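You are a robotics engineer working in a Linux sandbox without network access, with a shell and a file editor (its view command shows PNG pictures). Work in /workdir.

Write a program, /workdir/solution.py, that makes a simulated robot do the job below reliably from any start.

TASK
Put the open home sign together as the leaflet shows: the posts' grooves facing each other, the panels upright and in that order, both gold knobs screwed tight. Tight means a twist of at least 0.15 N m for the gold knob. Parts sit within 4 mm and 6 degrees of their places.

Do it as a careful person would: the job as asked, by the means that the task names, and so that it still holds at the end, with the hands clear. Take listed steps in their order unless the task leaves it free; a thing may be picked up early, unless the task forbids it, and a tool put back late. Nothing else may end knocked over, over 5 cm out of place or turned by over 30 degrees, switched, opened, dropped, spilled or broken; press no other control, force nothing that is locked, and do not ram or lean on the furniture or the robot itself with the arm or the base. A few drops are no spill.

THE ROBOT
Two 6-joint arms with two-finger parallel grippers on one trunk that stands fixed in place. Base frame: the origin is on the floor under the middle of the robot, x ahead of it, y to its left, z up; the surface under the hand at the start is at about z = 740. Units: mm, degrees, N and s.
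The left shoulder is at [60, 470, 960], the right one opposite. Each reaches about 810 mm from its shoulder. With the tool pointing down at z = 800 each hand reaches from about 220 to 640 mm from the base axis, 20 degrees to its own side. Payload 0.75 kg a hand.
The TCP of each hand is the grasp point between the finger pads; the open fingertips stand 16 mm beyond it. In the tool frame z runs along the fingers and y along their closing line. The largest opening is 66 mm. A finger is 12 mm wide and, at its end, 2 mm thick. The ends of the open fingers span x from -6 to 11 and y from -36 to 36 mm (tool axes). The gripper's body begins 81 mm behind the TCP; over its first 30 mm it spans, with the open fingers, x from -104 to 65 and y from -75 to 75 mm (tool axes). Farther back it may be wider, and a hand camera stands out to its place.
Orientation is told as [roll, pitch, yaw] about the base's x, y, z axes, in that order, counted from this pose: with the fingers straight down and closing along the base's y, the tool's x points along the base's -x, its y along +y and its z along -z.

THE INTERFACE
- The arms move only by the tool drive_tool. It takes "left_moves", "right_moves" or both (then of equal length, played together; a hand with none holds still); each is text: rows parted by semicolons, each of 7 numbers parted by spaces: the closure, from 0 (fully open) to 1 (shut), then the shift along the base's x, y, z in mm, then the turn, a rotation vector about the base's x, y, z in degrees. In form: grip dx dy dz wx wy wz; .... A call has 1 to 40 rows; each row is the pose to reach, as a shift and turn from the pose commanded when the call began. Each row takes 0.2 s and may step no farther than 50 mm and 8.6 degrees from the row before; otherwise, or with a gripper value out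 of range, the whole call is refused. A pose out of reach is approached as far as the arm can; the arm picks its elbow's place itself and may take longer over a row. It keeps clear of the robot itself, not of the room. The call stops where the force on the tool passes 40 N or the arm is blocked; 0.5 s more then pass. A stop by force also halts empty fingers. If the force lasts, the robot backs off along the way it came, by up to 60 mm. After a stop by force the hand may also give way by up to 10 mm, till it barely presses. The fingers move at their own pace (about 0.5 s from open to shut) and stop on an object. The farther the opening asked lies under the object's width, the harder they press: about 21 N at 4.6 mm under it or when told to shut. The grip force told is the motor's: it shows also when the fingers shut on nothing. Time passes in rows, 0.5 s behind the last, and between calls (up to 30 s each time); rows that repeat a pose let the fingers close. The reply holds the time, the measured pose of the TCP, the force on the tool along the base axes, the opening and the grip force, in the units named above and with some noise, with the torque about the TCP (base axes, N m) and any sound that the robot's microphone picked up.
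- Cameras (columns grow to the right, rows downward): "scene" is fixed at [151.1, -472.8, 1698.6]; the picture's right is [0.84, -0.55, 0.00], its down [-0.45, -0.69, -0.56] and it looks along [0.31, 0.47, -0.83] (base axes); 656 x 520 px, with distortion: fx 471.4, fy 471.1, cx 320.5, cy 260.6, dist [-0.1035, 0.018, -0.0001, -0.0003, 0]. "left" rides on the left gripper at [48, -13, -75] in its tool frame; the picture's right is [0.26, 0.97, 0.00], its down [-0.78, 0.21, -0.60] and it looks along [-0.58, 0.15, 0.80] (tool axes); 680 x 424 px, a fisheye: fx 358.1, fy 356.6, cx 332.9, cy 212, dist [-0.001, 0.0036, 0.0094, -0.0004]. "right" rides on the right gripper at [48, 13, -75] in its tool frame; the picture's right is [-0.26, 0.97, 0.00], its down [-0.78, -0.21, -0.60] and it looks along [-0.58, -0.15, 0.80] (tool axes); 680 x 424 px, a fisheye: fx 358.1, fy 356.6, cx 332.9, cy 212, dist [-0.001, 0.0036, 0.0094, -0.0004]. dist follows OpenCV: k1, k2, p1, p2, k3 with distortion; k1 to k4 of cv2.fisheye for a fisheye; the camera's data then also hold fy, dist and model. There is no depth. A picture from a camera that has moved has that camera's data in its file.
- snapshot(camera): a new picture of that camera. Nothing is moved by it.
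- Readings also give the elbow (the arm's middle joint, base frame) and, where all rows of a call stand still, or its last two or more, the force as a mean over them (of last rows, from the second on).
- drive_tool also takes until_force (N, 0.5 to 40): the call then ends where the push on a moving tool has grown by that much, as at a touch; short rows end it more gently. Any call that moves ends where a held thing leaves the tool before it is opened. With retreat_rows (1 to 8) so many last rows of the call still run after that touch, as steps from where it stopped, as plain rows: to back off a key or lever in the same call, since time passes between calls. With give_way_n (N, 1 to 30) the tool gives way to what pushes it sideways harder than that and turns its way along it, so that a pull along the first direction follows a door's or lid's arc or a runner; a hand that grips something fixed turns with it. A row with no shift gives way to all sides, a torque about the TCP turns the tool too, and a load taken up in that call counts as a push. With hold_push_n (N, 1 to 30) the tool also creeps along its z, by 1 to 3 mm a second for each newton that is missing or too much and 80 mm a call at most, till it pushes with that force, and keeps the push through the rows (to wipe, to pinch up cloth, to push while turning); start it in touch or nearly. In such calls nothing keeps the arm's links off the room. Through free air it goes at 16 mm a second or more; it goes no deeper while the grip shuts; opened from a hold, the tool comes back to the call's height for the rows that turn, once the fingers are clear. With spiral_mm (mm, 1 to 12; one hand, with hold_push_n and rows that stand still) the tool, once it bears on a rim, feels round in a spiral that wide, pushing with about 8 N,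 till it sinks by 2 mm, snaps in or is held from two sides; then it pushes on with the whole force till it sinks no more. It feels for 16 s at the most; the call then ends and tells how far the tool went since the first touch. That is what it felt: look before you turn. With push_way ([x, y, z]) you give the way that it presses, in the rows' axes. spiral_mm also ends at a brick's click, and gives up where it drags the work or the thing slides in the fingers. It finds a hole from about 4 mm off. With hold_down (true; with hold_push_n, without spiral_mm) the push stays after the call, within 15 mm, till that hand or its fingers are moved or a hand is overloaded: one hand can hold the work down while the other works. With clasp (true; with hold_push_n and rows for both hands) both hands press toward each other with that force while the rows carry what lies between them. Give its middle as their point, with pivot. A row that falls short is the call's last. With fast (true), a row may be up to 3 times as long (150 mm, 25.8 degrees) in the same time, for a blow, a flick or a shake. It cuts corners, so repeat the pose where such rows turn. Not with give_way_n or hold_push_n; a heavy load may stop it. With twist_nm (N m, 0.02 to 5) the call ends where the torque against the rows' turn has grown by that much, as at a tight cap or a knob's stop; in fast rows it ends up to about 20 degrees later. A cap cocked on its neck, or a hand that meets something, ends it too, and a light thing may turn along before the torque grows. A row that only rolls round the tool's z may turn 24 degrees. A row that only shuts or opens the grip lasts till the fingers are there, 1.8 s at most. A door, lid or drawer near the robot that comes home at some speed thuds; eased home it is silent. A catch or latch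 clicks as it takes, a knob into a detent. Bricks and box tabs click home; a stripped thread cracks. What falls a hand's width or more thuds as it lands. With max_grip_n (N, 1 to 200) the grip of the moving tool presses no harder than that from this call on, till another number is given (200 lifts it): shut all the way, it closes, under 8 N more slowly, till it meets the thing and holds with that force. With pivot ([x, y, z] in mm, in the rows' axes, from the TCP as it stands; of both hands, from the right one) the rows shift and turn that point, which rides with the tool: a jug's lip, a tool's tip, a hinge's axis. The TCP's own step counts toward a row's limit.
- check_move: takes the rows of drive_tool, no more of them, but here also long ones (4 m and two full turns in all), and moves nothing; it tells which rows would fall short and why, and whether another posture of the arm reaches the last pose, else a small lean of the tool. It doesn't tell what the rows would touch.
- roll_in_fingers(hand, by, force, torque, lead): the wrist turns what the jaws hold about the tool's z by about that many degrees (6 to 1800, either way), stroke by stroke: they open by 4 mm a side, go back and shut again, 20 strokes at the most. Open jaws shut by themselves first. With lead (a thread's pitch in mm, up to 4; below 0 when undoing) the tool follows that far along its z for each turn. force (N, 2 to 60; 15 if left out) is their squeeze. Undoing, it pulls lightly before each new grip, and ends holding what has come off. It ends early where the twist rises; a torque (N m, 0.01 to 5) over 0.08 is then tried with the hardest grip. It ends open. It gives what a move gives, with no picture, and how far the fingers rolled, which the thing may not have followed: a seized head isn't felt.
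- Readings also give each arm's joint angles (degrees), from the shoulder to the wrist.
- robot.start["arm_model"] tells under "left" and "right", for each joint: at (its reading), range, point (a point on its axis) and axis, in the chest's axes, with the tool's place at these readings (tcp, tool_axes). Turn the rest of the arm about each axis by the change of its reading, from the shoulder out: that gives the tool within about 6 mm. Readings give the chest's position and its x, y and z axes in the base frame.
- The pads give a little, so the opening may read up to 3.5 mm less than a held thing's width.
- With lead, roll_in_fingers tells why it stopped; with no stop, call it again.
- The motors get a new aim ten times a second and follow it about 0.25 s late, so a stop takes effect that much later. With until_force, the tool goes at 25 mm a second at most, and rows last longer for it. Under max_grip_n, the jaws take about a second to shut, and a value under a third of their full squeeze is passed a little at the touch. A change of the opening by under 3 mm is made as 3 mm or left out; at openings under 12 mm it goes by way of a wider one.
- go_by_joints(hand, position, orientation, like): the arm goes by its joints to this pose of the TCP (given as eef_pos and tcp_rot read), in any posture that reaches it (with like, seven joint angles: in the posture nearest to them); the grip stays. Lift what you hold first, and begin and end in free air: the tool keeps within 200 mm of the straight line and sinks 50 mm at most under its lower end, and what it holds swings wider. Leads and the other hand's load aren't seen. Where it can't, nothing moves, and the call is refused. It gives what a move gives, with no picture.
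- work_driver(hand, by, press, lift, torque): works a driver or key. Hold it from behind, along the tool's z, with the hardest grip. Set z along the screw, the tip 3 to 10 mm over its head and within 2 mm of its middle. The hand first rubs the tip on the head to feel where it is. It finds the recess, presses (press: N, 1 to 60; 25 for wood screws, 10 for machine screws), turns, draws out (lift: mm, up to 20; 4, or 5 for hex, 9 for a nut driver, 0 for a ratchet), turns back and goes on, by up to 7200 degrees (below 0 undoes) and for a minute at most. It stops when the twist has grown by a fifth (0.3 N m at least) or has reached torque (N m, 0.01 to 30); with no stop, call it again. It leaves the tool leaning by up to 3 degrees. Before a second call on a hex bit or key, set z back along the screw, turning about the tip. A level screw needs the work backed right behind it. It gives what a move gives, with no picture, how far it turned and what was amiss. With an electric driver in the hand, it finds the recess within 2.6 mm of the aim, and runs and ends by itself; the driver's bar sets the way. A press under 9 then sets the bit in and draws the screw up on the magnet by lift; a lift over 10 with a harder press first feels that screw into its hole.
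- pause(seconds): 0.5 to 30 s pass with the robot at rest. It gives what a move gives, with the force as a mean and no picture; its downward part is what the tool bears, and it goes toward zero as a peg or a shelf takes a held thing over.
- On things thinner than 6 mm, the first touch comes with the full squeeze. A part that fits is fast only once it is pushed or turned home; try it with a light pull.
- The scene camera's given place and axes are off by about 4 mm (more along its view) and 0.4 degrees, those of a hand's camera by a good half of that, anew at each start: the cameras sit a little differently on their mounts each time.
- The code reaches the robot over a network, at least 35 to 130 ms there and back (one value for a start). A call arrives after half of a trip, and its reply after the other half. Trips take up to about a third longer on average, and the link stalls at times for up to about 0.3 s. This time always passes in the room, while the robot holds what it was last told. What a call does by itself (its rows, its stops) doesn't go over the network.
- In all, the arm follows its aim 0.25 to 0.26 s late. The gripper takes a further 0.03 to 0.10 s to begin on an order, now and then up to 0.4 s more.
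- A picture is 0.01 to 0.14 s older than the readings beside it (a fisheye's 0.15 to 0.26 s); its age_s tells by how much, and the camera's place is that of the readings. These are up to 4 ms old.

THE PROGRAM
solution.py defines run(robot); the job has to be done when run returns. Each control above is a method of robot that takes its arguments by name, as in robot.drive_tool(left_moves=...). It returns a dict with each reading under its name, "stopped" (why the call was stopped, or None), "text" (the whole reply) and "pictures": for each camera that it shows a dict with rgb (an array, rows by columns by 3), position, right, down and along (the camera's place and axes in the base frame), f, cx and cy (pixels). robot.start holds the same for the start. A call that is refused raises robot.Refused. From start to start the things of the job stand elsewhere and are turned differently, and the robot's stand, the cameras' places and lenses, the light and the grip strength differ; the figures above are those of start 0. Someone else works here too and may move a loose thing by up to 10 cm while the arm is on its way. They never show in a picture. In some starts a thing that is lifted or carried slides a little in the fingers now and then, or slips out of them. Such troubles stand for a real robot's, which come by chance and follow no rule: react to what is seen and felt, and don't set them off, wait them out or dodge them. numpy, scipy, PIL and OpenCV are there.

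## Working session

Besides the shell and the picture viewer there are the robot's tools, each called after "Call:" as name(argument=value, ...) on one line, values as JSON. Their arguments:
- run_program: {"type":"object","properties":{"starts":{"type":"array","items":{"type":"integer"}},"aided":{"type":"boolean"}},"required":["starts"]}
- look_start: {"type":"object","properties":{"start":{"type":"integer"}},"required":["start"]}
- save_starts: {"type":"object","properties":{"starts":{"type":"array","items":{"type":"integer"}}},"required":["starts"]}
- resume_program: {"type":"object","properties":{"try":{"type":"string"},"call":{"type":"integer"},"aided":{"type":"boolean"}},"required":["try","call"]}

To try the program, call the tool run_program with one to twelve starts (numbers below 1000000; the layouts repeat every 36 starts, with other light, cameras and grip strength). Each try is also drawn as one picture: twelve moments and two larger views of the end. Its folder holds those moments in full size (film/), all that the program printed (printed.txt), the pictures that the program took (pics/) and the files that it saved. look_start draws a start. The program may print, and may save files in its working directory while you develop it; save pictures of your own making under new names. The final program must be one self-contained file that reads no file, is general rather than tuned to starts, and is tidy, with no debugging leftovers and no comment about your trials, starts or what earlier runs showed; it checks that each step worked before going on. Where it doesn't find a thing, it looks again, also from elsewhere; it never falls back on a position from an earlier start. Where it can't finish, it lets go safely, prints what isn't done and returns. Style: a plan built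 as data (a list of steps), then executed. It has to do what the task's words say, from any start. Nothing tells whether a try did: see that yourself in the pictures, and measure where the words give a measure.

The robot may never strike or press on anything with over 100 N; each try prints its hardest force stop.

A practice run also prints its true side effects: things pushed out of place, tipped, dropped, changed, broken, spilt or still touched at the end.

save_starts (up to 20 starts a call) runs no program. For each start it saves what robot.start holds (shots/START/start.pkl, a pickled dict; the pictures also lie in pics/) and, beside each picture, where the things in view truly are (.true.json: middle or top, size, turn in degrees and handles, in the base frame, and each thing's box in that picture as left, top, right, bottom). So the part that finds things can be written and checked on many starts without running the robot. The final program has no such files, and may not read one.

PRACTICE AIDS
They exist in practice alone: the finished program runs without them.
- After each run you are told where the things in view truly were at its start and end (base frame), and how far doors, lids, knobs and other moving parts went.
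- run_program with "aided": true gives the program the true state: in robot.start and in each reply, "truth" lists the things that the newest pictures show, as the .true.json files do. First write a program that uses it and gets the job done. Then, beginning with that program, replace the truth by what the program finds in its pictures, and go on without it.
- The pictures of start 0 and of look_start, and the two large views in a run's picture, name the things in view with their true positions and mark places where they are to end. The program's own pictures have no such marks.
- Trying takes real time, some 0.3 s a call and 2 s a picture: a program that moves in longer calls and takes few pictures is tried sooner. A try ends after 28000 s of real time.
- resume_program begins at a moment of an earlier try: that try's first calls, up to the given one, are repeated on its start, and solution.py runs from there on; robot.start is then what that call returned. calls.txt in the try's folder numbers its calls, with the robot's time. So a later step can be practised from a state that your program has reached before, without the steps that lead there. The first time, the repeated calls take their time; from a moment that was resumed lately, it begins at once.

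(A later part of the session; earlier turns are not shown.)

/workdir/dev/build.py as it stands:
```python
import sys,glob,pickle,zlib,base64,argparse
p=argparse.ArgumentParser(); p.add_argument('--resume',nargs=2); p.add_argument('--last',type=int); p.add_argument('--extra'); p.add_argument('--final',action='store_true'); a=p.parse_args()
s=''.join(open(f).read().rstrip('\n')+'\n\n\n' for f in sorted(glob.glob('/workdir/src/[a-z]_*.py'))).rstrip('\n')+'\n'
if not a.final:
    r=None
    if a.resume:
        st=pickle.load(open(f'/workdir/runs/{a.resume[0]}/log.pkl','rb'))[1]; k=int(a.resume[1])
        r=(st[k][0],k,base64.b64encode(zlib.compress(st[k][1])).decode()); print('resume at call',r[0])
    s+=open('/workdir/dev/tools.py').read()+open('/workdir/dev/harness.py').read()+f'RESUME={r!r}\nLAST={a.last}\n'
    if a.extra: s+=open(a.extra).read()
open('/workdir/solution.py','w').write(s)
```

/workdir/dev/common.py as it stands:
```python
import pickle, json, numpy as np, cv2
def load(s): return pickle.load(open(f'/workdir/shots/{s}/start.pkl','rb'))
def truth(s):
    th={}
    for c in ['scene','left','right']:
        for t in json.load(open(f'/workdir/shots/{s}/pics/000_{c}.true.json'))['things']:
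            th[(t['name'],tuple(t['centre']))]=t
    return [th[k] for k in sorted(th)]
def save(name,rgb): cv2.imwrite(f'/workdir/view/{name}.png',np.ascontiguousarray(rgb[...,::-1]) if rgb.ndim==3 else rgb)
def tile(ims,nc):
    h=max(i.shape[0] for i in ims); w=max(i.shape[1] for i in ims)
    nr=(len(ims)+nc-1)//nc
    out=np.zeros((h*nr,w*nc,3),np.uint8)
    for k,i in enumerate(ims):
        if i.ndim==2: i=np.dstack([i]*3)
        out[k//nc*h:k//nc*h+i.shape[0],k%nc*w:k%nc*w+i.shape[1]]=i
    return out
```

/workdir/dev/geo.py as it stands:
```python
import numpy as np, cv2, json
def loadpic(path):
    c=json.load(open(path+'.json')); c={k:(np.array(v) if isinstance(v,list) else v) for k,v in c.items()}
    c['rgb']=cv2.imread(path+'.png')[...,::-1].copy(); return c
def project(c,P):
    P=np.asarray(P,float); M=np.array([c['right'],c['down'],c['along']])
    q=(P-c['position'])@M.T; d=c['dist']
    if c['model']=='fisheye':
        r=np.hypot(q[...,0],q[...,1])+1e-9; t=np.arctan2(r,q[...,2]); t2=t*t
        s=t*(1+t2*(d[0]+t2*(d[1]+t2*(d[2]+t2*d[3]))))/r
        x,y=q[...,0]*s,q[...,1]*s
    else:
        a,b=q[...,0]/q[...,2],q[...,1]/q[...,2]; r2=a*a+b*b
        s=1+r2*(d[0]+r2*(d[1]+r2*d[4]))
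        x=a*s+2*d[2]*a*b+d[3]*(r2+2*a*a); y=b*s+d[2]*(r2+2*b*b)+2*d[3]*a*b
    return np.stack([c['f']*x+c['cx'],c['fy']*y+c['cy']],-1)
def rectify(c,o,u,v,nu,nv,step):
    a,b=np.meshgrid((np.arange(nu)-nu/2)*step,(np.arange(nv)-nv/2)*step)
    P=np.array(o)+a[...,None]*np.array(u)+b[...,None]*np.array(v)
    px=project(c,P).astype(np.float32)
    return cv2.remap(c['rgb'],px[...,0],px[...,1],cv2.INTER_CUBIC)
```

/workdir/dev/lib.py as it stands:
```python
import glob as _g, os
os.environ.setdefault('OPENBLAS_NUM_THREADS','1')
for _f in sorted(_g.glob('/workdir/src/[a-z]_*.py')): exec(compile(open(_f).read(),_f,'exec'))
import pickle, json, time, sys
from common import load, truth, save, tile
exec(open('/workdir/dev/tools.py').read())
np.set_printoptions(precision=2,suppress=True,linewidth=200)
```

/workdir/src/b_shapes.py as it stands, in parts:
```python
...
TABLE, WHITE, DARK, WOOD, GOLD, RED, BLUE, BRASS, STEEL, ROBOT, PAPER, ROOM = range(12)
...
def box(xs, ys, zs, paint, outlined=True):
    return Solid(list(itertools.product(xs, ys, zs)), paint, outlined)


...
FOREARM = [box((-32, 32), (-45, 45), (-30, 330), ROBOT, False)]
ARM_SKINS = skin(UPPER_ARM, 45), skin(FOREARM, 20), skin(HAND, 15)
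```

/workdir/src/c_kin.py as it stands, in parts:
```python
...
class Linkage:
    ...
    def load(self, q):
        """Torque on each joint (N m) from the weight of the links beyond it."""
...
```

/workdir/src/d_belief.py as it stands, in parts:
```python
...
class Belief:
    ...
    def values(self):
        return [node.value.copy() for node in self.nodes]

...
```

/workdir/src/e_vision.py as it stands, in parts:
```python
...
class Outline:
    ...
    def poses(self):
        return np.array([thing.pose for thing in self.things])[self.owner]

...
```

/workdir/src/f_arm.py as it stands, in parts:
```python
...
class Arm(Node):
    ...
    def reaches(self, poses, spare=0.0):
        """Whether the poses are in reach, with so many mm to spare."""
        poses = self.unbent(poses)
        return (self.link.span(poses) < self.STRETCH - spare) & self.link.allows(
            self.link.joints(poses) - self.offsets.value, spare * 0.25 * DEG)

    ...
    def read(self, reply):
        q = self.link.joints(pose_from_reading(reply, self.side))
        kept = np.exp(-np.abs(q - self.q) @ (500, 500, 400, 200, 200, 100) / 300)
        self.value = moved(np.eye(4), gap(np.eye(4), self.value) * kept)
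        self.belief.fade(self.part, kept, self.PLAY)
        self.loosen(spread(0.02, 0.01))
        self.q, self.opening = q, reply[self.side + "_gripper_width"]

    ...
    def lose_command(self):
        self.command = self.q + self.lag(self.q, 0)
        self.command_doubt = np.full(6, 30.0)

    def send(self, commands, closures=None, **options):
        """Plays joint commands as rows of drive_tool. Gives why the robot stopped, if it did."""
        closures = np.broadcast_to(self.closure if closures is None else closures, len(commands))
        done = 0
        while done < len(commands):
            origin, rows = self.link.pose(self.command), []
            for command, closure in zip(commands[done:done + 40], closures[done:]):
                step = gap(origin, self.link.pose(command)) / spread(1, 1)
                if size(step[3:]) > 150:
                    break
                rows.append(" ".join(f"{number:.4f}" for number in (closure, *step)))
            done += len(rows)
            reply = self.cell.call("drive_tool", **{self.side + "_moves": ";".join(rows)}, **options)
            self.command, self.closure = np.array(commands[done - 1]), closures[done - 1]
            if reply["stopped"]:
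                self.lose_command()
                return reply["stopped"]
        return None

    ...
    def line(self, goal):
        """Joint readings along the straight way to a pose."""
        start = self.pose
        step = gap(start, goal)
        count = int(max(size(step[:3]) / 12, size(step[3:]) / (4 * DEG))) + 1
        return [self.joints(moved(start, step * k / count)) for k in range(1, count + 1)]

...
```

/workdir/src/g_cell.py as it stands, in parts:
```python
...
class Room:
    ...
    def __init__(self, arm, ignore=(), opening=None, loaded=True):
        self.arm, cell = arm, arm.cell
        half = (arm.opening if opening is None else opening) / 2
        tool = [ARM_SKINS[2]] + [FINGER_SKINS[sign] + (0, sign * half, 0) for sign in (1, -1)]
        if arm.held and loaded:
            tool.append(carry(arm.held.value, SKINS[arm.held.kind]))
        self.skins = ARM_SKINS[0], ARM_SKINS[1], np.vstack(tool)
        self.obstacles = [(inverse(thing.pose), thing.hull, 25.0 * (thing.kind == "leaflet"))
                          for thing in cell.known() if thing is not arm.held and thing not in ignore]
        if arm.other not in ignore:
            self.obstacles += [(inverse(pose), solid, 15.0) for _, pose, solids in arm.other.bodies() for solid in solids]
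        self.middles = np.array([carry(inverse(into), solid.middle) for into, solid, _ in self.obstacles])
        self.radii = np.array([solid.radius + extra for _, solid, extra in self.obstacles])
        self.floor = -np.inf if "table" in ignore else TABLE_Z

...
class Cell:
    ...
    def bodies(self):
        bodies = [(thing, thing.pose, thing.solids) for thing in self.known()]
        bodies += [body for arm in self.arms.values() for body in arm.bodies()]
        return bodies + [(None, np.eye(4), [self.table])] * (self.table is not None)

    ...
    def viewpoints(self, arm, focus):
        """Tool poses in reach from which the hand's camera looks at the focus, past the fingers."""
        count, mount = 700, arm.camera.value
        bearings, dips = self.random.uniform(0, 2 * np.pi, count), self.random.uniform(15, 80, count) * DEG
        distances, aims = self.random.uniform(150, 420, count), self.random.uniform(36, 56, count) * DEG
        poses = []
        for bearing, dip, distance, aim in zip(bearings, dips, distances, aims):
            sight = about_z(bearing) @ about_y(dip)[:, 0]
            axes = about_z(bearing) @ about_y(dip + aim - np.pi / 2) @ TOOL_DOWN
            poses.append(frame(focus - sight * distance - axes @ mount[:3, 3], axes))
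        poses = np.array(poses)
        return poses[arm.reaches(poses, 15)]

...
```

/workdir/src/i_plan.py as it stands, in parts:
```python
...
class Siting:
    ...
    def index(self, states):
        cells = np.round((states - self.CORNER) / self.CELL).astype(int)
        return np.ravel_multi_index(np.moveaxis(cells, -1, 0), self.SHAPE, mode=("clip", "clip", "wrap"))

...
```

```bash
cd /workdir; ls runs/012_start15 runs/012_start15/pics | head -50; cat runs/012_start15/calls.txt | cut -c1-150; python - <<'E'
import pickle
B,st,L,F=pickle.load(open('runs/012_start15/log.pkl','rb'))
for n,k,o in L:
    if n=='drive_tool': print([ (s,len(v.split(';'))) for s,v in k.items()],o['stopped'],[l[:250] for l in o['text'].split('\n') if not l.startswith(('left_','right_','chest','time_s'))])
print(F)
E
```

```text
runs/012_start15:
calls.txt
film
film.png
log.pkl
o004_scene.jpg
o007_left.jpg
o010_left.jpg
o013_left.jpg
o016_left.jpg
o019_left.jpg
pics
printed.txt
solution.py

runs/012_start15/pics:
000_left.json
000_left.png
000_right.json
000_right.png
000_scene.json
000_scene.png
005_scene.json
005_scene.png
009_left.json
009_left.png
013_left.json
013_left.png
017_left.json
017_left.png
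021_left.json
021_left.png
025_left.json
025_left.png
1 3.6 s drive_tool
2 8.4 s drive_tool
3 9.5 s pause
4 9.5 s snapshot
5 22.6 s drive_tool
6 23.7 s pause
7 23.8 s snapshot
8 28.6 s drive_tool
9 29.6 s pause
10 29.7 s snapshot
11 35.0 s drive_tool
12 36.1 s pause
13 36.2 s snapshot
14 41.3 s drive_tool
15 42.4 s pause
16 42.5 s snapshot
17 47.6 s drive_tool
18 48.7 s pause
19 48.8 s snapshot
[('left_moves', 15)] None ["left joints allow a turn about the tool's z of: [170.0, -170.0]"]
[('right_moves', 21)] None ["right joints allow a turn about the tool's z of: [170.0, -170.0]"]
[('left_moves', 16)] None ["left joints allow a turn about the tool's z of: [160.0, -180.0]"]
[('left_moves', 16)] None ["left joints allow a turn about the tool's z of: [160.0, -190.0]"]
[('left_moves', 19)] None ["left joints allow a turn about the tool's z of: [220.0, -120.0]"]
[('left_moves', 18)] None ["left joints allow a turn about the tool's z of: [280.0, -70.0]"]
[('left_moves', 24)] None ["left hand out of reach, approached as far as the arm can: row 18 (row 18: the arm would meet the robot's body; short by 15.0 mm and 6.0 degrees)", "left joints allow a turn about the tool's z of: [0.0, 0.0]"]
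[(4, 'scene', '([], [])'), (7, 'left', '([block, rail, first knob, second knob, first post, second post], [])'), (10, 'left', '([stand, block, foot, second knob, blue panel, red panel], [])'), (13, 'left', '([block, rail, first knob, first post, second post], [])'), (16, 'left', '([block, foot, first post, second post], [])'), (19, 'left', '([block, foot, rail, first knob, second knob, first post, second post], [])')]
```

View /workdir/runs/012_start15/film.png

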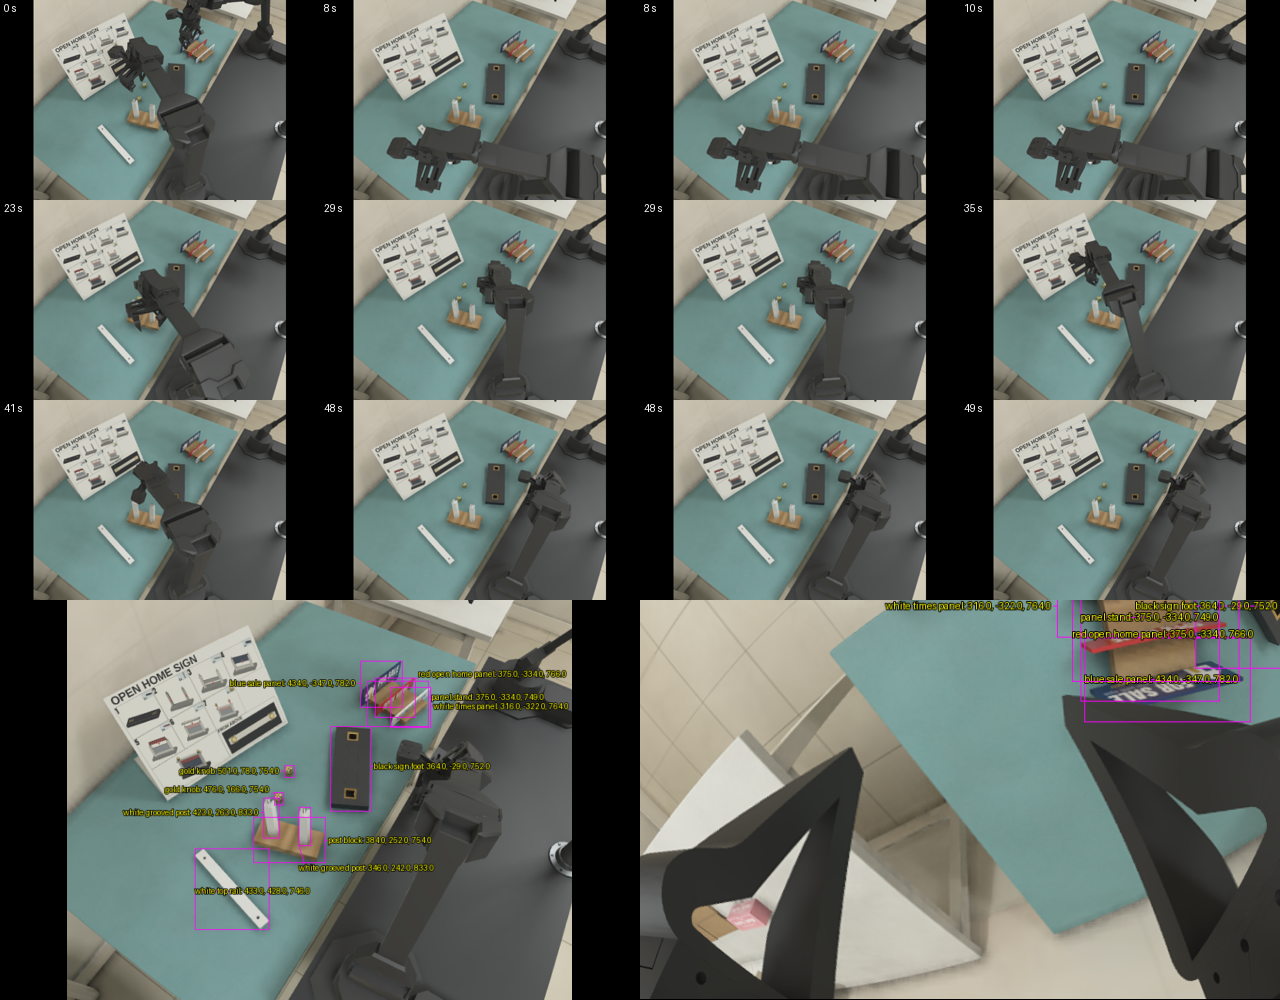

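```bash
cd /workdir; python - <<'E'
import pickle
B,st,L,F=pickle.load(open('runs/012_start15/log.pkl','rb'))
for n,k,o in L:
    if n=='drive_tool': print(o['left_eef_pos'],o['left_tcp_rot'],o['left_joint angles'],o['left_elbow'])
print(L[16][1]['left_moves'].replace(';','\n')[-500:])
E
```

```text
[266.3, 544.7, 1049.5] [-0.1, 0.3, 19.9] [-19.9, -26.3, 0.0, 117.4, 0.1, 89.2, -0.1] [-14.8, 443.0, 1255.1]
[266.4, 545.1, 1049.4] [0.0, 0.3, 19.9] [-20.0, -26.3, 0.0, 117.4, 0.0, 89.2, -0.1] [-14.8, 443.0, 1255.1]
[273.8, 362.5, 1001.2] [0.3, 19.0, -38.4] [29.4, -8.9, 0.0, 113.4, -3.3, 94.2, -8.8] [71.1, 464.1, 1266.0]
[330.8, 100.5, 822.9] [-4.6, -2.9, -62.7] [51.6, 30.2, 0.0, 93.8, 6.2, 54.3, -14.9] [185.9, 312.0, 1188.7]
[495.3, 155.3, 895.7] [-0.9, 6.2, 19.4] [33.8, 43.7, 0.0, 54.2, 5.6, 85.1, 52.6] [268.1, 331.1, 1136.0]
[373.4, 163.1, 977.0] [4.6, 34.2, 92.0] [30.8, 7.7, 0.0, 103.3, 36.9, 58.9, 104.6] [145.1, 419.0, 1249.1]
[174.9, 56.8, 850.7] [1.1, -16.5, 12.1] [82.0, 25.2, 0.0, 98.0, -18.9, 60.5, 104.1] [84.9, 290.0, 1206.0]
000 -201.3454 -110.9856 -131.4538 41.4059 -37.2782 -72.9352
0.0000 -214.4328 -117.3695 -134.9125 42.9588 -40.9784 -77.0737
0.0000 -228.0412 -123.8137 -137.9607 44.3686 -44.8322 -81.1244
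0.0000 -239.4138 -129.0023 -140.1319 45.3943 -48.0408 -84.3113
0.0000 -245.2779 -131.5967 -141.1324 45.8717 -49.6874 -85.8852
0.0000 -245.2779 -131.5967 -141.1324 45.8717 -49.6874 -85.8852
0.0000 -245.2779 -131.5967 -141.1324 45.8717 -49.6874 -85.8852
0.0000 -244.8794 -131.5055 -137.2472 45.3315 -49.8439 -85.3939
```

```bash
cd /workdir/dev; cat > t7.py <<'E'
from lib import *
import geo
ims=[]
for s in (7,24,33):
    L=pickle.load(open(f'../runs/008_start{s}/log.pkl','rb'))
    d=[o for n,k,o in L if n=='snapshot' and k['camera']=='scene'][0]['pictures']['scene']
    im=geo.rectify(d,[50,0,833],[0,-1,0],[-1,0,0],700,300,2).copy()
    for x in (200,100,0,-100): cv2.line(im,(0,150-(x-50)//2),(700,150-(x-50)//2),(255,0,0),1)
    for y in (470,-470): cv2.circle(im,(350-y//2,145),4,(0,255,0),1)
    ims.append(im)
save('a0',tile(ims,1))
E
python t7.py
```

```text
(no output)
```

View /workdir/view/a0.png

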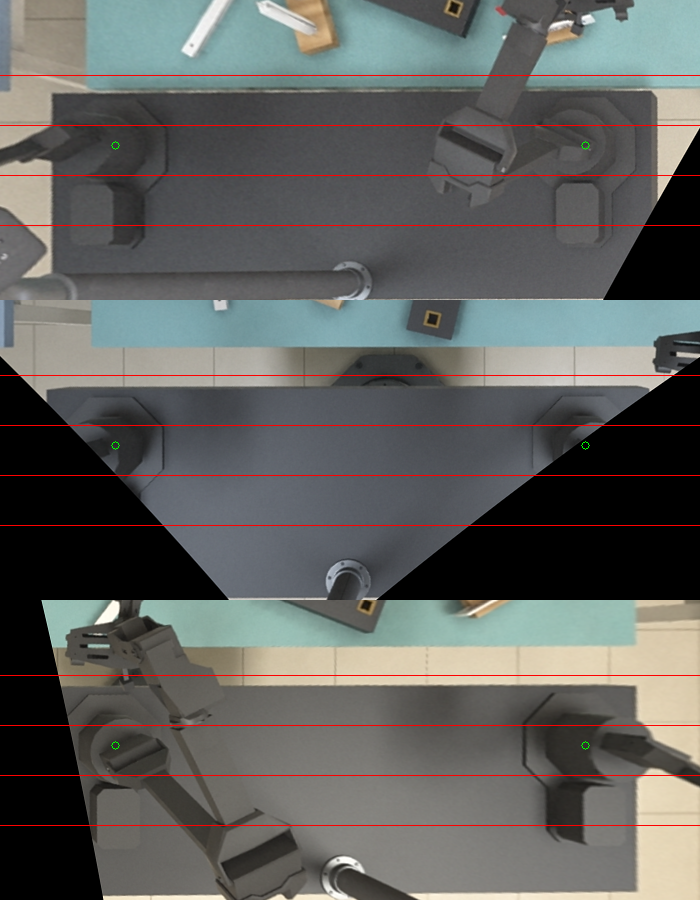

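```bash
cd /workdir; python - <<'E'
def sub(p,a,b,n=1):
    s=open(p).read(); assert a in s,(p,a); open(p,'w').write(s.replace(a,b))
sub('src/b_shapes.py','ARM_SKINS =','DECK = box((-300, 180), (-610, 610), (780, 835), ROBOT, False)\nARM_SKINS =')
sub('src/g_cell.py','''        if arm.other not in ignore:''','''        self.obstacles.append((np.eye(4), DECK, 8.0))
        if arm.other not in ignore:''')
sub('src/g_cell.py','''        bodies += [body for arm in self.arms.values() for body in arm.bodies()]
''','''        bodies += [body for arm in self.arms.values() for body in arm.bodies()] + [(None, np.eye(4), [DECK])]
''')
sub('src/g_cell.py','''        return poses[arm.reaches(poses, 15)]''','''        return poses[arm.reaches(poses, 15) & (np.linalg.norm((poses[:, :3, 3] - arm.link.shoulder)[:, :2], axis=1) > 230)]''')
sub('src/f_arm.py','''            if reply["stopped"]:
                self.lose_command()
                return reply["stopped"]''','''            stop = reply["stopped"] or ("out of reach" in reply["text"] and "out of reach")
            if stop:
                self.lose_command()
                return stop''')
E
cat > dev/ed.py <<'E'
def sub(p,a,b):
    p='/workdir/'+p; s=open(p).read(); assert s.count(a)==1,(p,a,s.count(a)); open(p,'w').write(s.replace(a,b))
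def between(p,a,b,new):
    p='/workdir/'+p; s=open(p).read(); i=s.index(a); j=s.index(b,i+1) if b else len(s); open(p,'w').write(s[:i]+new+s[j:])
E
python dev/build.py --last 3
```

```text
(no output)
```

Call:
run_program(starts=[15], aided=true)

```text
start 15: the program ran to its end; ended at 266 s after 113 calls; force stops 0; side effects: none; picture: runs/013_start15/film.png
truly, at the start (base frame, mm): black sign foot middle [364.0, -29.0, 752.0], turned -63.0 degrees; white grooved post middle [346.0, 242.0, 833.0], turned -75.0 degrees; white grooved post middle [423.0, 263.0, 833.0], turned -75.0 degrees; white times panel middle [316.0, -322.0, 764.0], turned -102.0 degrees; blue sale panel middle [434.0, -347.0, 782.0], turned -102.0 degrees; red open home panel middle [375.0, -334.0, 766.0], turned -102.0 degrees; white top rail middle [433.0, 428.0, 746.0], turned -14.0 degrees; gold knob middle [476.0, 166.0, 754.0], turned 12.0 degrees; gold knob middle [501.0, 78.0, 754.0], turned -98.0 degrees; post block middle [384.0, 252.0, 754.0], turned -75.0 degrees; panel stand middle [375.0, -334.0, 749.0], turned -102.0 degrees; sign leaflet middle [759.0, 97.0, 873.0], turned -106.0 degrees
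truly, at the end (base frame, mm): black sign foot middle [364.0, -29.0, 752.0], turned -63.0 degrees; white grooved post middle [320.0, 61.0, 833.0], turned -63.0 degrees; white grooved post middle [409.0, -119.0, 833.0], turned 116.0 degrees; white times panel middle [316.0, -322.0, 764.0], turned -102.0 degrees; blue sale panel middle [434.0, -347.0, 782.0], turned -102.0 degrees; red open home panel middle [375.0, -334.0, 766.0], turned -102.0 degrees; white top rail middle [433.0, 428.0, 746.0], turned -14.0 degrees; gold knob middle [476.0, 166.0, 754.0], turned 12.0 degrees; gold knob middle [501.0, 78.0, 754.0], turned -98.0 degrees; panel stand middle [375.0, -334.0, 749.0], turned -102.0 degrees; post block middle [384.0, 253.0, 754.0], turned -75.0 degrees; sign leaflet middle [759.0, 97.0, 873.0], turned -106.0 degrees
[0] STEP 0 survey
[16] astray left [foot] seen 7
[19] astray left [stand] seen 4
[33] astray right [foot] seen 7
[38] stas 3.8,-0.2,0.5/-0 | blob 4.8,2.8,0.1/0 | foof 4.8,1.3,-0.0/-0 | rair 280.0,-220.6,0.0/88 | firk 5.0,1.6,0.5/0 | seck 4.6,1.8,0.4/0 | firp 3.6,2.5,0.6/0 | secp 4.3,2.2,0.1/0 | whiw 3.9,0.6,-0.1/-0 | blub 3.6,0.1,0.2/-0 | redr 3.8,-0.2,0.1/-0
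[38] cpu 23 t 112
[38] STEP 1 post_step first post -1
[38] move first post 0.00 left arm tilt 0.00 [  5.   0. 129.]
[42] astray left [rail] seen 10
[51] gripped first post 19.20 0.22
[56] view first post True 0.94
[59] view first post True 0.39
[62] view first post True 0.25
[63] aimed [ 0.2 -0.  22.7  0.1 -0.2 -0.2]
[64] lowered 0.79 [ 3.9 -5.6  0.6 -0.9 -0.8 -0. ]
[66] astray right [first post] seen 7
[73] placed [ 3.   0.5 -1.2  0.2 -1.5  0.5]
[73] cpu 6 t 180
[73] STEP 2 post_step second post 1
[73] move second post 1.71 left arm tilt 40.00 [  0.7  -0.  130.6]
[88] gripped second post 18.80 0.46
[94] view second post True 0.52
[97] view second post True 0.30
[100] view second post True 0.26
[103] aimed [ 0.5 -0.6 22.8 -0.2 -0.1 -0.1]
[104] lowered -0.76 [ 1.4 -1.6 -0.9 -0.5 -0.4  0. ]
[113] placed [ 1.   0.4 -2.   0.2 -0.5 -0.7]
[113] cpu 6 t 266
```

```bash
cd /workdir; ls; wc -l src/*; ls dev runs 2>/dev/null; cat src/a_base.py src/b_shapes.py src/c_kin.py
```

```text
dev
pics
runs
shots
solution.py
src
start0
view
  110 src/a_base.py
  155 src/b_shapes.py
   73 src/c_kin.py
  126 src/d_belief.py
  292 src/e_vision.py
  170 src/f_arm.py
  216 src/g_cell.py
  146 src/h_find.py
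  271 src/i_plan.py
  243 src/j_skills.py
    8 src/z_main.py
 1810 total
dev:
build.py
col.py
common.py
e10.py
ed.py
exp2.py
explib.py
fit7.pkl
fits.pkl
geo.py
hand.py
harness.py
kin.py
lib.py
survey.py
survey2.py
t1.py
t2.py
t3.py
t4.py
t5.py
t6.py
t7.py
t8.py
t9.py
tools.py
top.py

runs:
002_start1
004_start4
005_start31
006_start24
007_start24
008_start24
008_start33
008_start7
009_start11
010_start24
010_start7
011_start7
012_start15
013_start15
"""Assembles the open home sign: foot, two posts, three panels, top rail, two knobs.

Units are mm, radians and N. A pose is a 4 x 4 matrix in the base frame. The arms' readings are
off by some degrees, so one filter estimates the parts' poses together with the arms' and the
cameras' errors by fitting models of the parts to the pictures. Every fine move is aimed by it.
"""
import heapq
import itertools
from collections import namedtuple

import cv2
import numpy as np
from scipy import ndimage
from scipy.spatial import ConvexHull
from scipy.spatial.transform import Rotation

DEG = np.pi / 180
UP = np.array([0.0, 0.0, 1.0])
SIDES = ("left", "right")


class Trouble(Exception):
    """A step did not work out."""


# ---------------------------------------------------------------- poses

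def turn(vector):
    return Rotation.from_rotvec(vector).as_matrix()


def turn_vector(matrix):
    return Rotation.from_matrix(matrix).as_rotvec()


def about_y(angle):
    c, s = np.cos(angle), np.sin(angle)
    return np.array([[c, 0.0, s], [0.0, 1.0, 0.0], [-s, 0.0, c]])


def about_z(angle):
    c, s = np.cos(angle), np.sin(angle)
    return np.array([[c, -s, 0.0], [s, c, 0.0], [0.0, 0.0, 1.0]])


def frame(place=(0, 0, 0), axes=None):
    pose = np.eye(4)
    pose[:3, 3] = place
    if axes is not None:
        pose[:3, :3] = axes
    return pose


def flat(x, y, z, yaw=0.0):
    return frame((x, y, z), about_z(yaw))


def inverse(pose):
    return frame(-pose[:3, :3].T @ pose[:3, 3], pose[:3, :3].T)


def carry(pose, points):
    return np.asarray(points, float) @ pose[:3, :3].T + pose[:3, 3]


def shifted(pose, by):
    return frame(by) @ pose


def raised(pose, height):
    return shifted(pose, UP * height)


def yaw_of(pose):
    return np.arctan2(pose[1, 0], pose[0, 0])


def lean_of(pose):
    return np.arccos(np.clip(pose[2, 2], -1, 1))


def wrap(angle, period=2 * np.pi):
    return (angle + period / 2) % period - period / 2


def gap(start, goal):
    """Shift and turn that lead from one pose to the other, along the base axes."""
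    return np.r_[goal[:3, 3] - start[:3, 3], turn_vector(goal[:3, :3] @ start[:3, :3].T)]


def moved(pose, step):
    return frame(pose[:3, 3] + step[:3], turn(step[3:]) @ pose[:3, :3])


def size(vector):
    return float(np.linalg.norm(vector))


def unit(vectors):
    return vectors / (np.linalg.norm(vectors, axis=-1, keepdims=True) + 1e-12)


def adjoint(pose):
    """Maps a small motion in the pose's own axes to a twist about the base's origin."""
    out = np.zeros((6, 6))
    out[:3, :3] = out[3:, 3:] = pose[:3, :3]
    out[:3, 3:] = np.cross(pose[:3, 3], pose[:3, :3].T).T
    return out


# ---------------------------------------------------------------- shapes of the parts

TABLE, WHITE, DARK, WOOD, GOLD, RED, BLUE, BRASS, STEEL, ROBOT, PAPER, ROOM = range(12)

TABLE_Z = 740.0
FOOT_SIZE = (270.0, 100.0, 24.0)
SOCKET_X = 100.0
SOCKET_FLOOR = 6.0
POST_WIDTH, POST_HEIGHT, STUD_TOP = 20.0, 158.0, 175.0
BLOCK_HOLE_Y, BLOCK_FLOOR = 40.0, 6.0
SLOT_FLOOR = 8.0
PANEL_LENGTH, PANEL_THICKNESS = 189.0, 5.0
PANELS = {"white panel": (WHITE, 32.0, -60.0), "blue panel": (BLUE, 68.0, 60.0),
          "red panel": (RED, 36.0, 0.0)}
RAIL_SIZE = (244.0, 26.0, 12.0)
KNOB_RADIUS, KNOB_HEIGHT = 12.5, 29.0
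LEAFLET_WIDTH, LEAFLET_HEIGHT, LEAFLET_LEAN, LEAFLET_DEPTH = 420.0, 265.0, 141.0, 193.0


class Solid:
    """A convex piece of a shape, with its faces and the edges that a picture can show."""

    def __init__(self, points, paint, outlined=True):
        self.points = np.array(points, float)
        self.paint = paint
        hull = ConvexHull(self.points)
        self.planes = np.unique(hull.equations.round(5), axis=0)
        self.middle = (self.points.min(0) + self.points.max(0)) / 2
        self.radius = np.linalg.norm(self.points - self.middle, axis=1).max()
        self.edges = []
        for face, others in enumerate(hull.neighbors if outlined else []):
            for other in others[others > face]:
                normals = hull.equations[[face, other], :3]
                if normals[0] @ normals[1] < 0.9999:
                    ends = np.intersect1d(hull.simplices[face], hull.simplices[other])
                    self.edges.append(np.vstack([self.points[ends], normals]))
        self.edges = np.reshape(self.edges, (-1, 4, 3))

    def hits(self, origin, rays):
        """Distance along each ray to the solid (inf for a miss) and the normal there."""
        depth, normal = np.full(len(rays), np.inf), np.zeros((len(rays), 3))
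        to = self.middle - origin
        near = np.flatnonzero(to @ to - (rays @ to) ** 2 < self.radius ** 2)
        slope = rays[near] @ self.planes[:, :3].T + 1e-12
        reach = -(self.planes[:, :3] @ origin + self.planes[:, 3]) / slope
        entries = np.where(slope < 0, reach, -np.inf)
        entry = entries.max(1)
        hit = (entry > 0) & (entry < np.where(slope > 0, reach, np.inf).min(1))
        depth[near[hit]] = entry[hit]
        normal[near[hit]] = self.planes[entries[hit].argmax(1), :3]
        return depth, normal

    def distance(self, points):
        """A lower bound of the points' distance from the solid, below 0 inside it."""
        return (points @ self.planes[:, :3].T + self.planes[:, 3]).max(-1)


def box(xs, ys, zs, paint, outlined=True):
    return Solid(list(itertools.product(xs, ys, zs)), paint, outlined)


def slab(length, width, height, paint):
    return box((-length / 2, length / 2), (-width / 2, width / 2), (0, height), paint)


def lathe(profile, paint, x=0.0, sides=20, outlined=True):
    """A round solid from (radius, height) pairs."""
    angles = np.arange(sides) * 2 * np.pi / sides
    return Solid([(x + r * np.cos(a), r * np.sin(a), z) for r, z in profile for a in angles],
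                 paint, outlined)


def foot_shape():
    top = FOOT_SIZE[2]
    solids = [slab(*FOOT_SIZE, DARK)]
    for x in (-SOCKET_X, SOCKET_X):
        solids.append(box((x - 16.4, x + 16.4), (-16.4, 16.4), (top - 1, top + 0.05), GOLD))
        solids.append(box((x - 11, x + 11), (-11, 11), (top - 1, top + 0.1), DARK, False))
    return solids


def post_shape():
    return [slab(POST_WIDTH, POST_WIDTH, POST_HEIGHT, WHITE),
            box((9, 10.05), (-3.5, 3.5), (0, POST_HEIGHT + 0.05), STEEL, False),
            lathe([(3, POST_HEIGHT), (3, STUD_TOP)], STEEL, sides=10, outlined=False)]


def rail_shape():
    top = RAIL_SIZE[2]
    holes = [lathe([(3.6, top - 1), (3.6, top + 0.05)], STEEL, x, 12) for x in (-SOCKET_X, SOCKET_X)]
    return [slab(*RAIL_SIZE, WHITE)] + holes


def knob_shape():
    ball = [(11.5 * np.cos(a), KNOB_HEIGHT - 11.5 + 11.5 * np.sin(a)) for a in np.arange(-30, 90, 19) * DEG]
    return [lathe([(KNOB_RADIUS, 0), (KNOB_RADIUS, 13)], BRASS), lathe(ball, BRASS)]


def leaflet_shape():
    profile = [(0, 0), (LEAFLET_LEAN, LEAFLET_HEIGHT), (LEAFLET_DEPTH, 0)]
    return [Solid([(x * LEAFLET_WIDTH / 2, y, z) for x in (-1, 1) for y, z in profile], PAPER, False)]


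def hull_of(solids):
    """The box around some solids."""
    points = np.vstack([solid.points for solid in solids])
    return box(*zip(points.min(0), points.max(0)), ROBOT, False)


def skin(solids, spacing):
    """Points all over the solids' surfaces."""
    points = []
    for solid in solids:
        for corners in solid.points[ConvexHull(solid.points).simplices]:
            count = int(np.linalg.norm(corners - np.roll(corners, 1, 0), axis=1).max() / spacing * 2) + 1
            shares = np.array([(i, j, count - i - j) for i in range(count + 1) for j in range(count + 1 - i)])
            points.append(shares @ corners / count)
    points = np.vstack([solid.points for solid in solids] + points)
    return points[np.unique(np.round(points / spacing), axis=0, return_index=True)[1]]


SHAPES = {
    "foot": foot_shape(),
    "post": post_shape(),
    "rail": rail_shape(),
    "knob": knob_shape(),
    "block": [slab(70, 160, 28, WOOD)],
    "stand": [slab(120, 170, 19, WOOD)],
    "leaflet": leaflet_shape(),
    **{name: [slab(PANEL_LENGTH, PANEL_THICKNESS, height, paint)]
       for name, (paint, height, _) in PANELS.items()},
}
HULLS = {kind: solids[0] if kind == "leaflet" else hull_of(solids) for kind, solids in SHAPES.items()}
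SKINS = {kind: skin([hull], 10) for kind, hull in HULLS.items() if kind != "leaflet"}

FULL_OPENING = 66.0
PAD = np.array([5.0, 0.0, 7.0])
FINGER = [
    [(12, 0, 14), (12, 1.8, 14), (2, 0, 13), (2, 1.8, 13), (23, 5.5, -41), (23, 23, -37),
     (-26, 5.5, -45), (-26, 23, -45), (19, 17, -16), (-15, 17, -20)],
    [(x, y, z) for x, z in [(22, -40), (28, -44), (30, -51), (28, -58), (22, -62), (21, -85),
                            (-22, -85), (-30, -52), (-25, -42)] for y in (6.5, 26.5)],
]
FINGERS = {sign: [Solid(np.multiply(part, (1, sign, 1)), ROBOT, False) for part in FINGER] for sign in (1, -1)}
FINGER_SKINS = {sign: skin(solids, 12) for sign, solids in FINGERS.items()}
HAND = [box((-24, 24), (-77, 77), (-104, -78), ROBOT, False),
        box((-42, 30), (-34, 34), (-235, -100), ROBOT, False),
        box((-108, -40), (-28, 28), (-142, -98), ROBOT, False),
        box((24, 65), (-26, 26), (-100, -72), ROBOT, False)]
UPPER_ARM = [box((-85, 45), (-50, 50), (-40, 345), ROBOT, False)]
FOREARM = [box((-32, 32), (-45, 45), (-30, 330), ROBOT, False)]
DECK = box((-300, 180), (-610, 610), (780, 835), ROBOT, False)
ARM_SKINS = skin(UPPER_ARM, 45), skin(FOREARM, 20), skin(HAND, 15)


# ---------------------------------------------------------------- arm geometry

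TOOL_DOWN = np.diag([-1.0, 1.0, -1.0])


def pose_from_reading(reply, side):
    axes = Rotation.from_euler("xyz", reply[side + "_tcp_rot"], degrees=True).as_matrix()
    return frame(reply[side + "_eef_pos"], axes @ TOOL_DOWN)


class Linkage:
    """Kinematics of one arm: heading, shoulder, elbow, forearm roll, wrist pitch, tool roll."""

    LOW = np.array([-150, -90, 16, -140, 14, -168]) * DEG
    HIGH = np.array([150, 66, 160, 140, 121, 168]) * DEG

    def __init__(self, start, side):
        model = start["arm_model"][side]
        shoulder, elbow, wrist = (np.array(model["point"][k]) for k in (1, 3, 5))
        self.shoulder = shoulder + start["chest position"]
        self.upper, self.fore = size(elbow - shoulder), size(wrist - elbow)
        self.hand = size(model["tcp"] - wrist)
        outward = unit((wrist - shoulder) * (1, 1, 0))
        self.bend = np.arctan2((elbow - shoulder) @ outward, (elbow - shoulder)[2]) - model["at"][1] * DEG

    def links(self, q):
        """Frames of the upper arm, the forearm, the wrist and the tool; z runs along each."""
        upper = frame(self.shoulder, about_z(q[0]) @ about_y(q[1] + self.bend))
        fore = upper @ frame(UP * self.upper, about_y(q[2] - self.bend))
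        wrist = fore @ frame(UP * self.fore, about_z(q[3]) @ about_y(q[4]))
        return upper, fore, wrist, wrist @ frame(UP * self.hand, about_z(q[5]))

    def pose(self, q):
        return self.links(q)[3]

    def axes(self, q):
        """A point on each joint's axis, and these axes."""
        upper, fore, wrist, _ = (link[:3].T for link in self.links(q))
        return (np.array([upper[3], upper[3], fore[3], wrist[3], wrist[3], wrist[3]]),
                np.array([UP, upper[1], fore[1], fore[2], wrist[1], wrist[2]]))

    def span(self, poses):
        """Distance from the shoulder to the wrist."""
        return np.linalg.norm(poses[..., :3, 3] - poses[..., :3, 2] * self.hand - self.shoulder, axis=-1)

    def joints(self, poses):
        x, y, z = np.moveaxis(poses[..., :3, 3] - poses[..., :3, 2] * self.hand - self.shoulder, -1, 0)
        cosine = (x * x + y * y + z * z - self.upper ** 2 - self.fore ** 2) / (2 * self.upper * self.fore)
        heading, elbow = np.arctan2(y, x), np.arccos(np.clip(cosine, -1, 1))
        upper = np.arctan2(np.hypot(x, y), z) - np.arctan2(
            self.fore * np.sin(elbow), self.upper + self.fore * np.cos(elbow))
        ahead, left, up = np.moveaxis(poses[..., :3, :3], (-2, -1), (0, 1))
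        out, aside = np.cos(heading) * ahead + np.sin(heading) * left, np.cos(heading) * left - np.sin(heading) * ahead
        c, s = np.cos(upper + elbow), np.sin(upper + elbow)
        under, along = c * out - s * up, s * out + c * up
        return np.stack([heading, upper - self.bend, elbow + self.bend, np.arctan2(aside[2], under[2]),
                         np.arccos(np.clip(along[2], -1, 1)), np.arctan2(along[1], -along[0])], -1)

    def allows(self, q, margin=0.0):
        return ((q > self.LOW + margin) & (q < self.HIGH - margin)).all(-1)

    def load(self, q):
        """Torque on each joint (N m) from the weight of the links beyond it."""
        points, lines = self.axes(q)
        weights = [((points[1] + points[2]) / 2, 8.0, 2), ((points[2] + points[3]) / 2, 9.0, 3),
                   (points[5] + lines[5] * 80, 8.0, 6)]
        torque = np.zeros(6)
        for place, weight, joints in weights:
            lever = (place - points[:joints]) * weight / 1000
            torque[:joints] += lever[:, 0] * lines[:joints, 1] - lever[:, 1] * lines[:joints, 0]
        return torque
```

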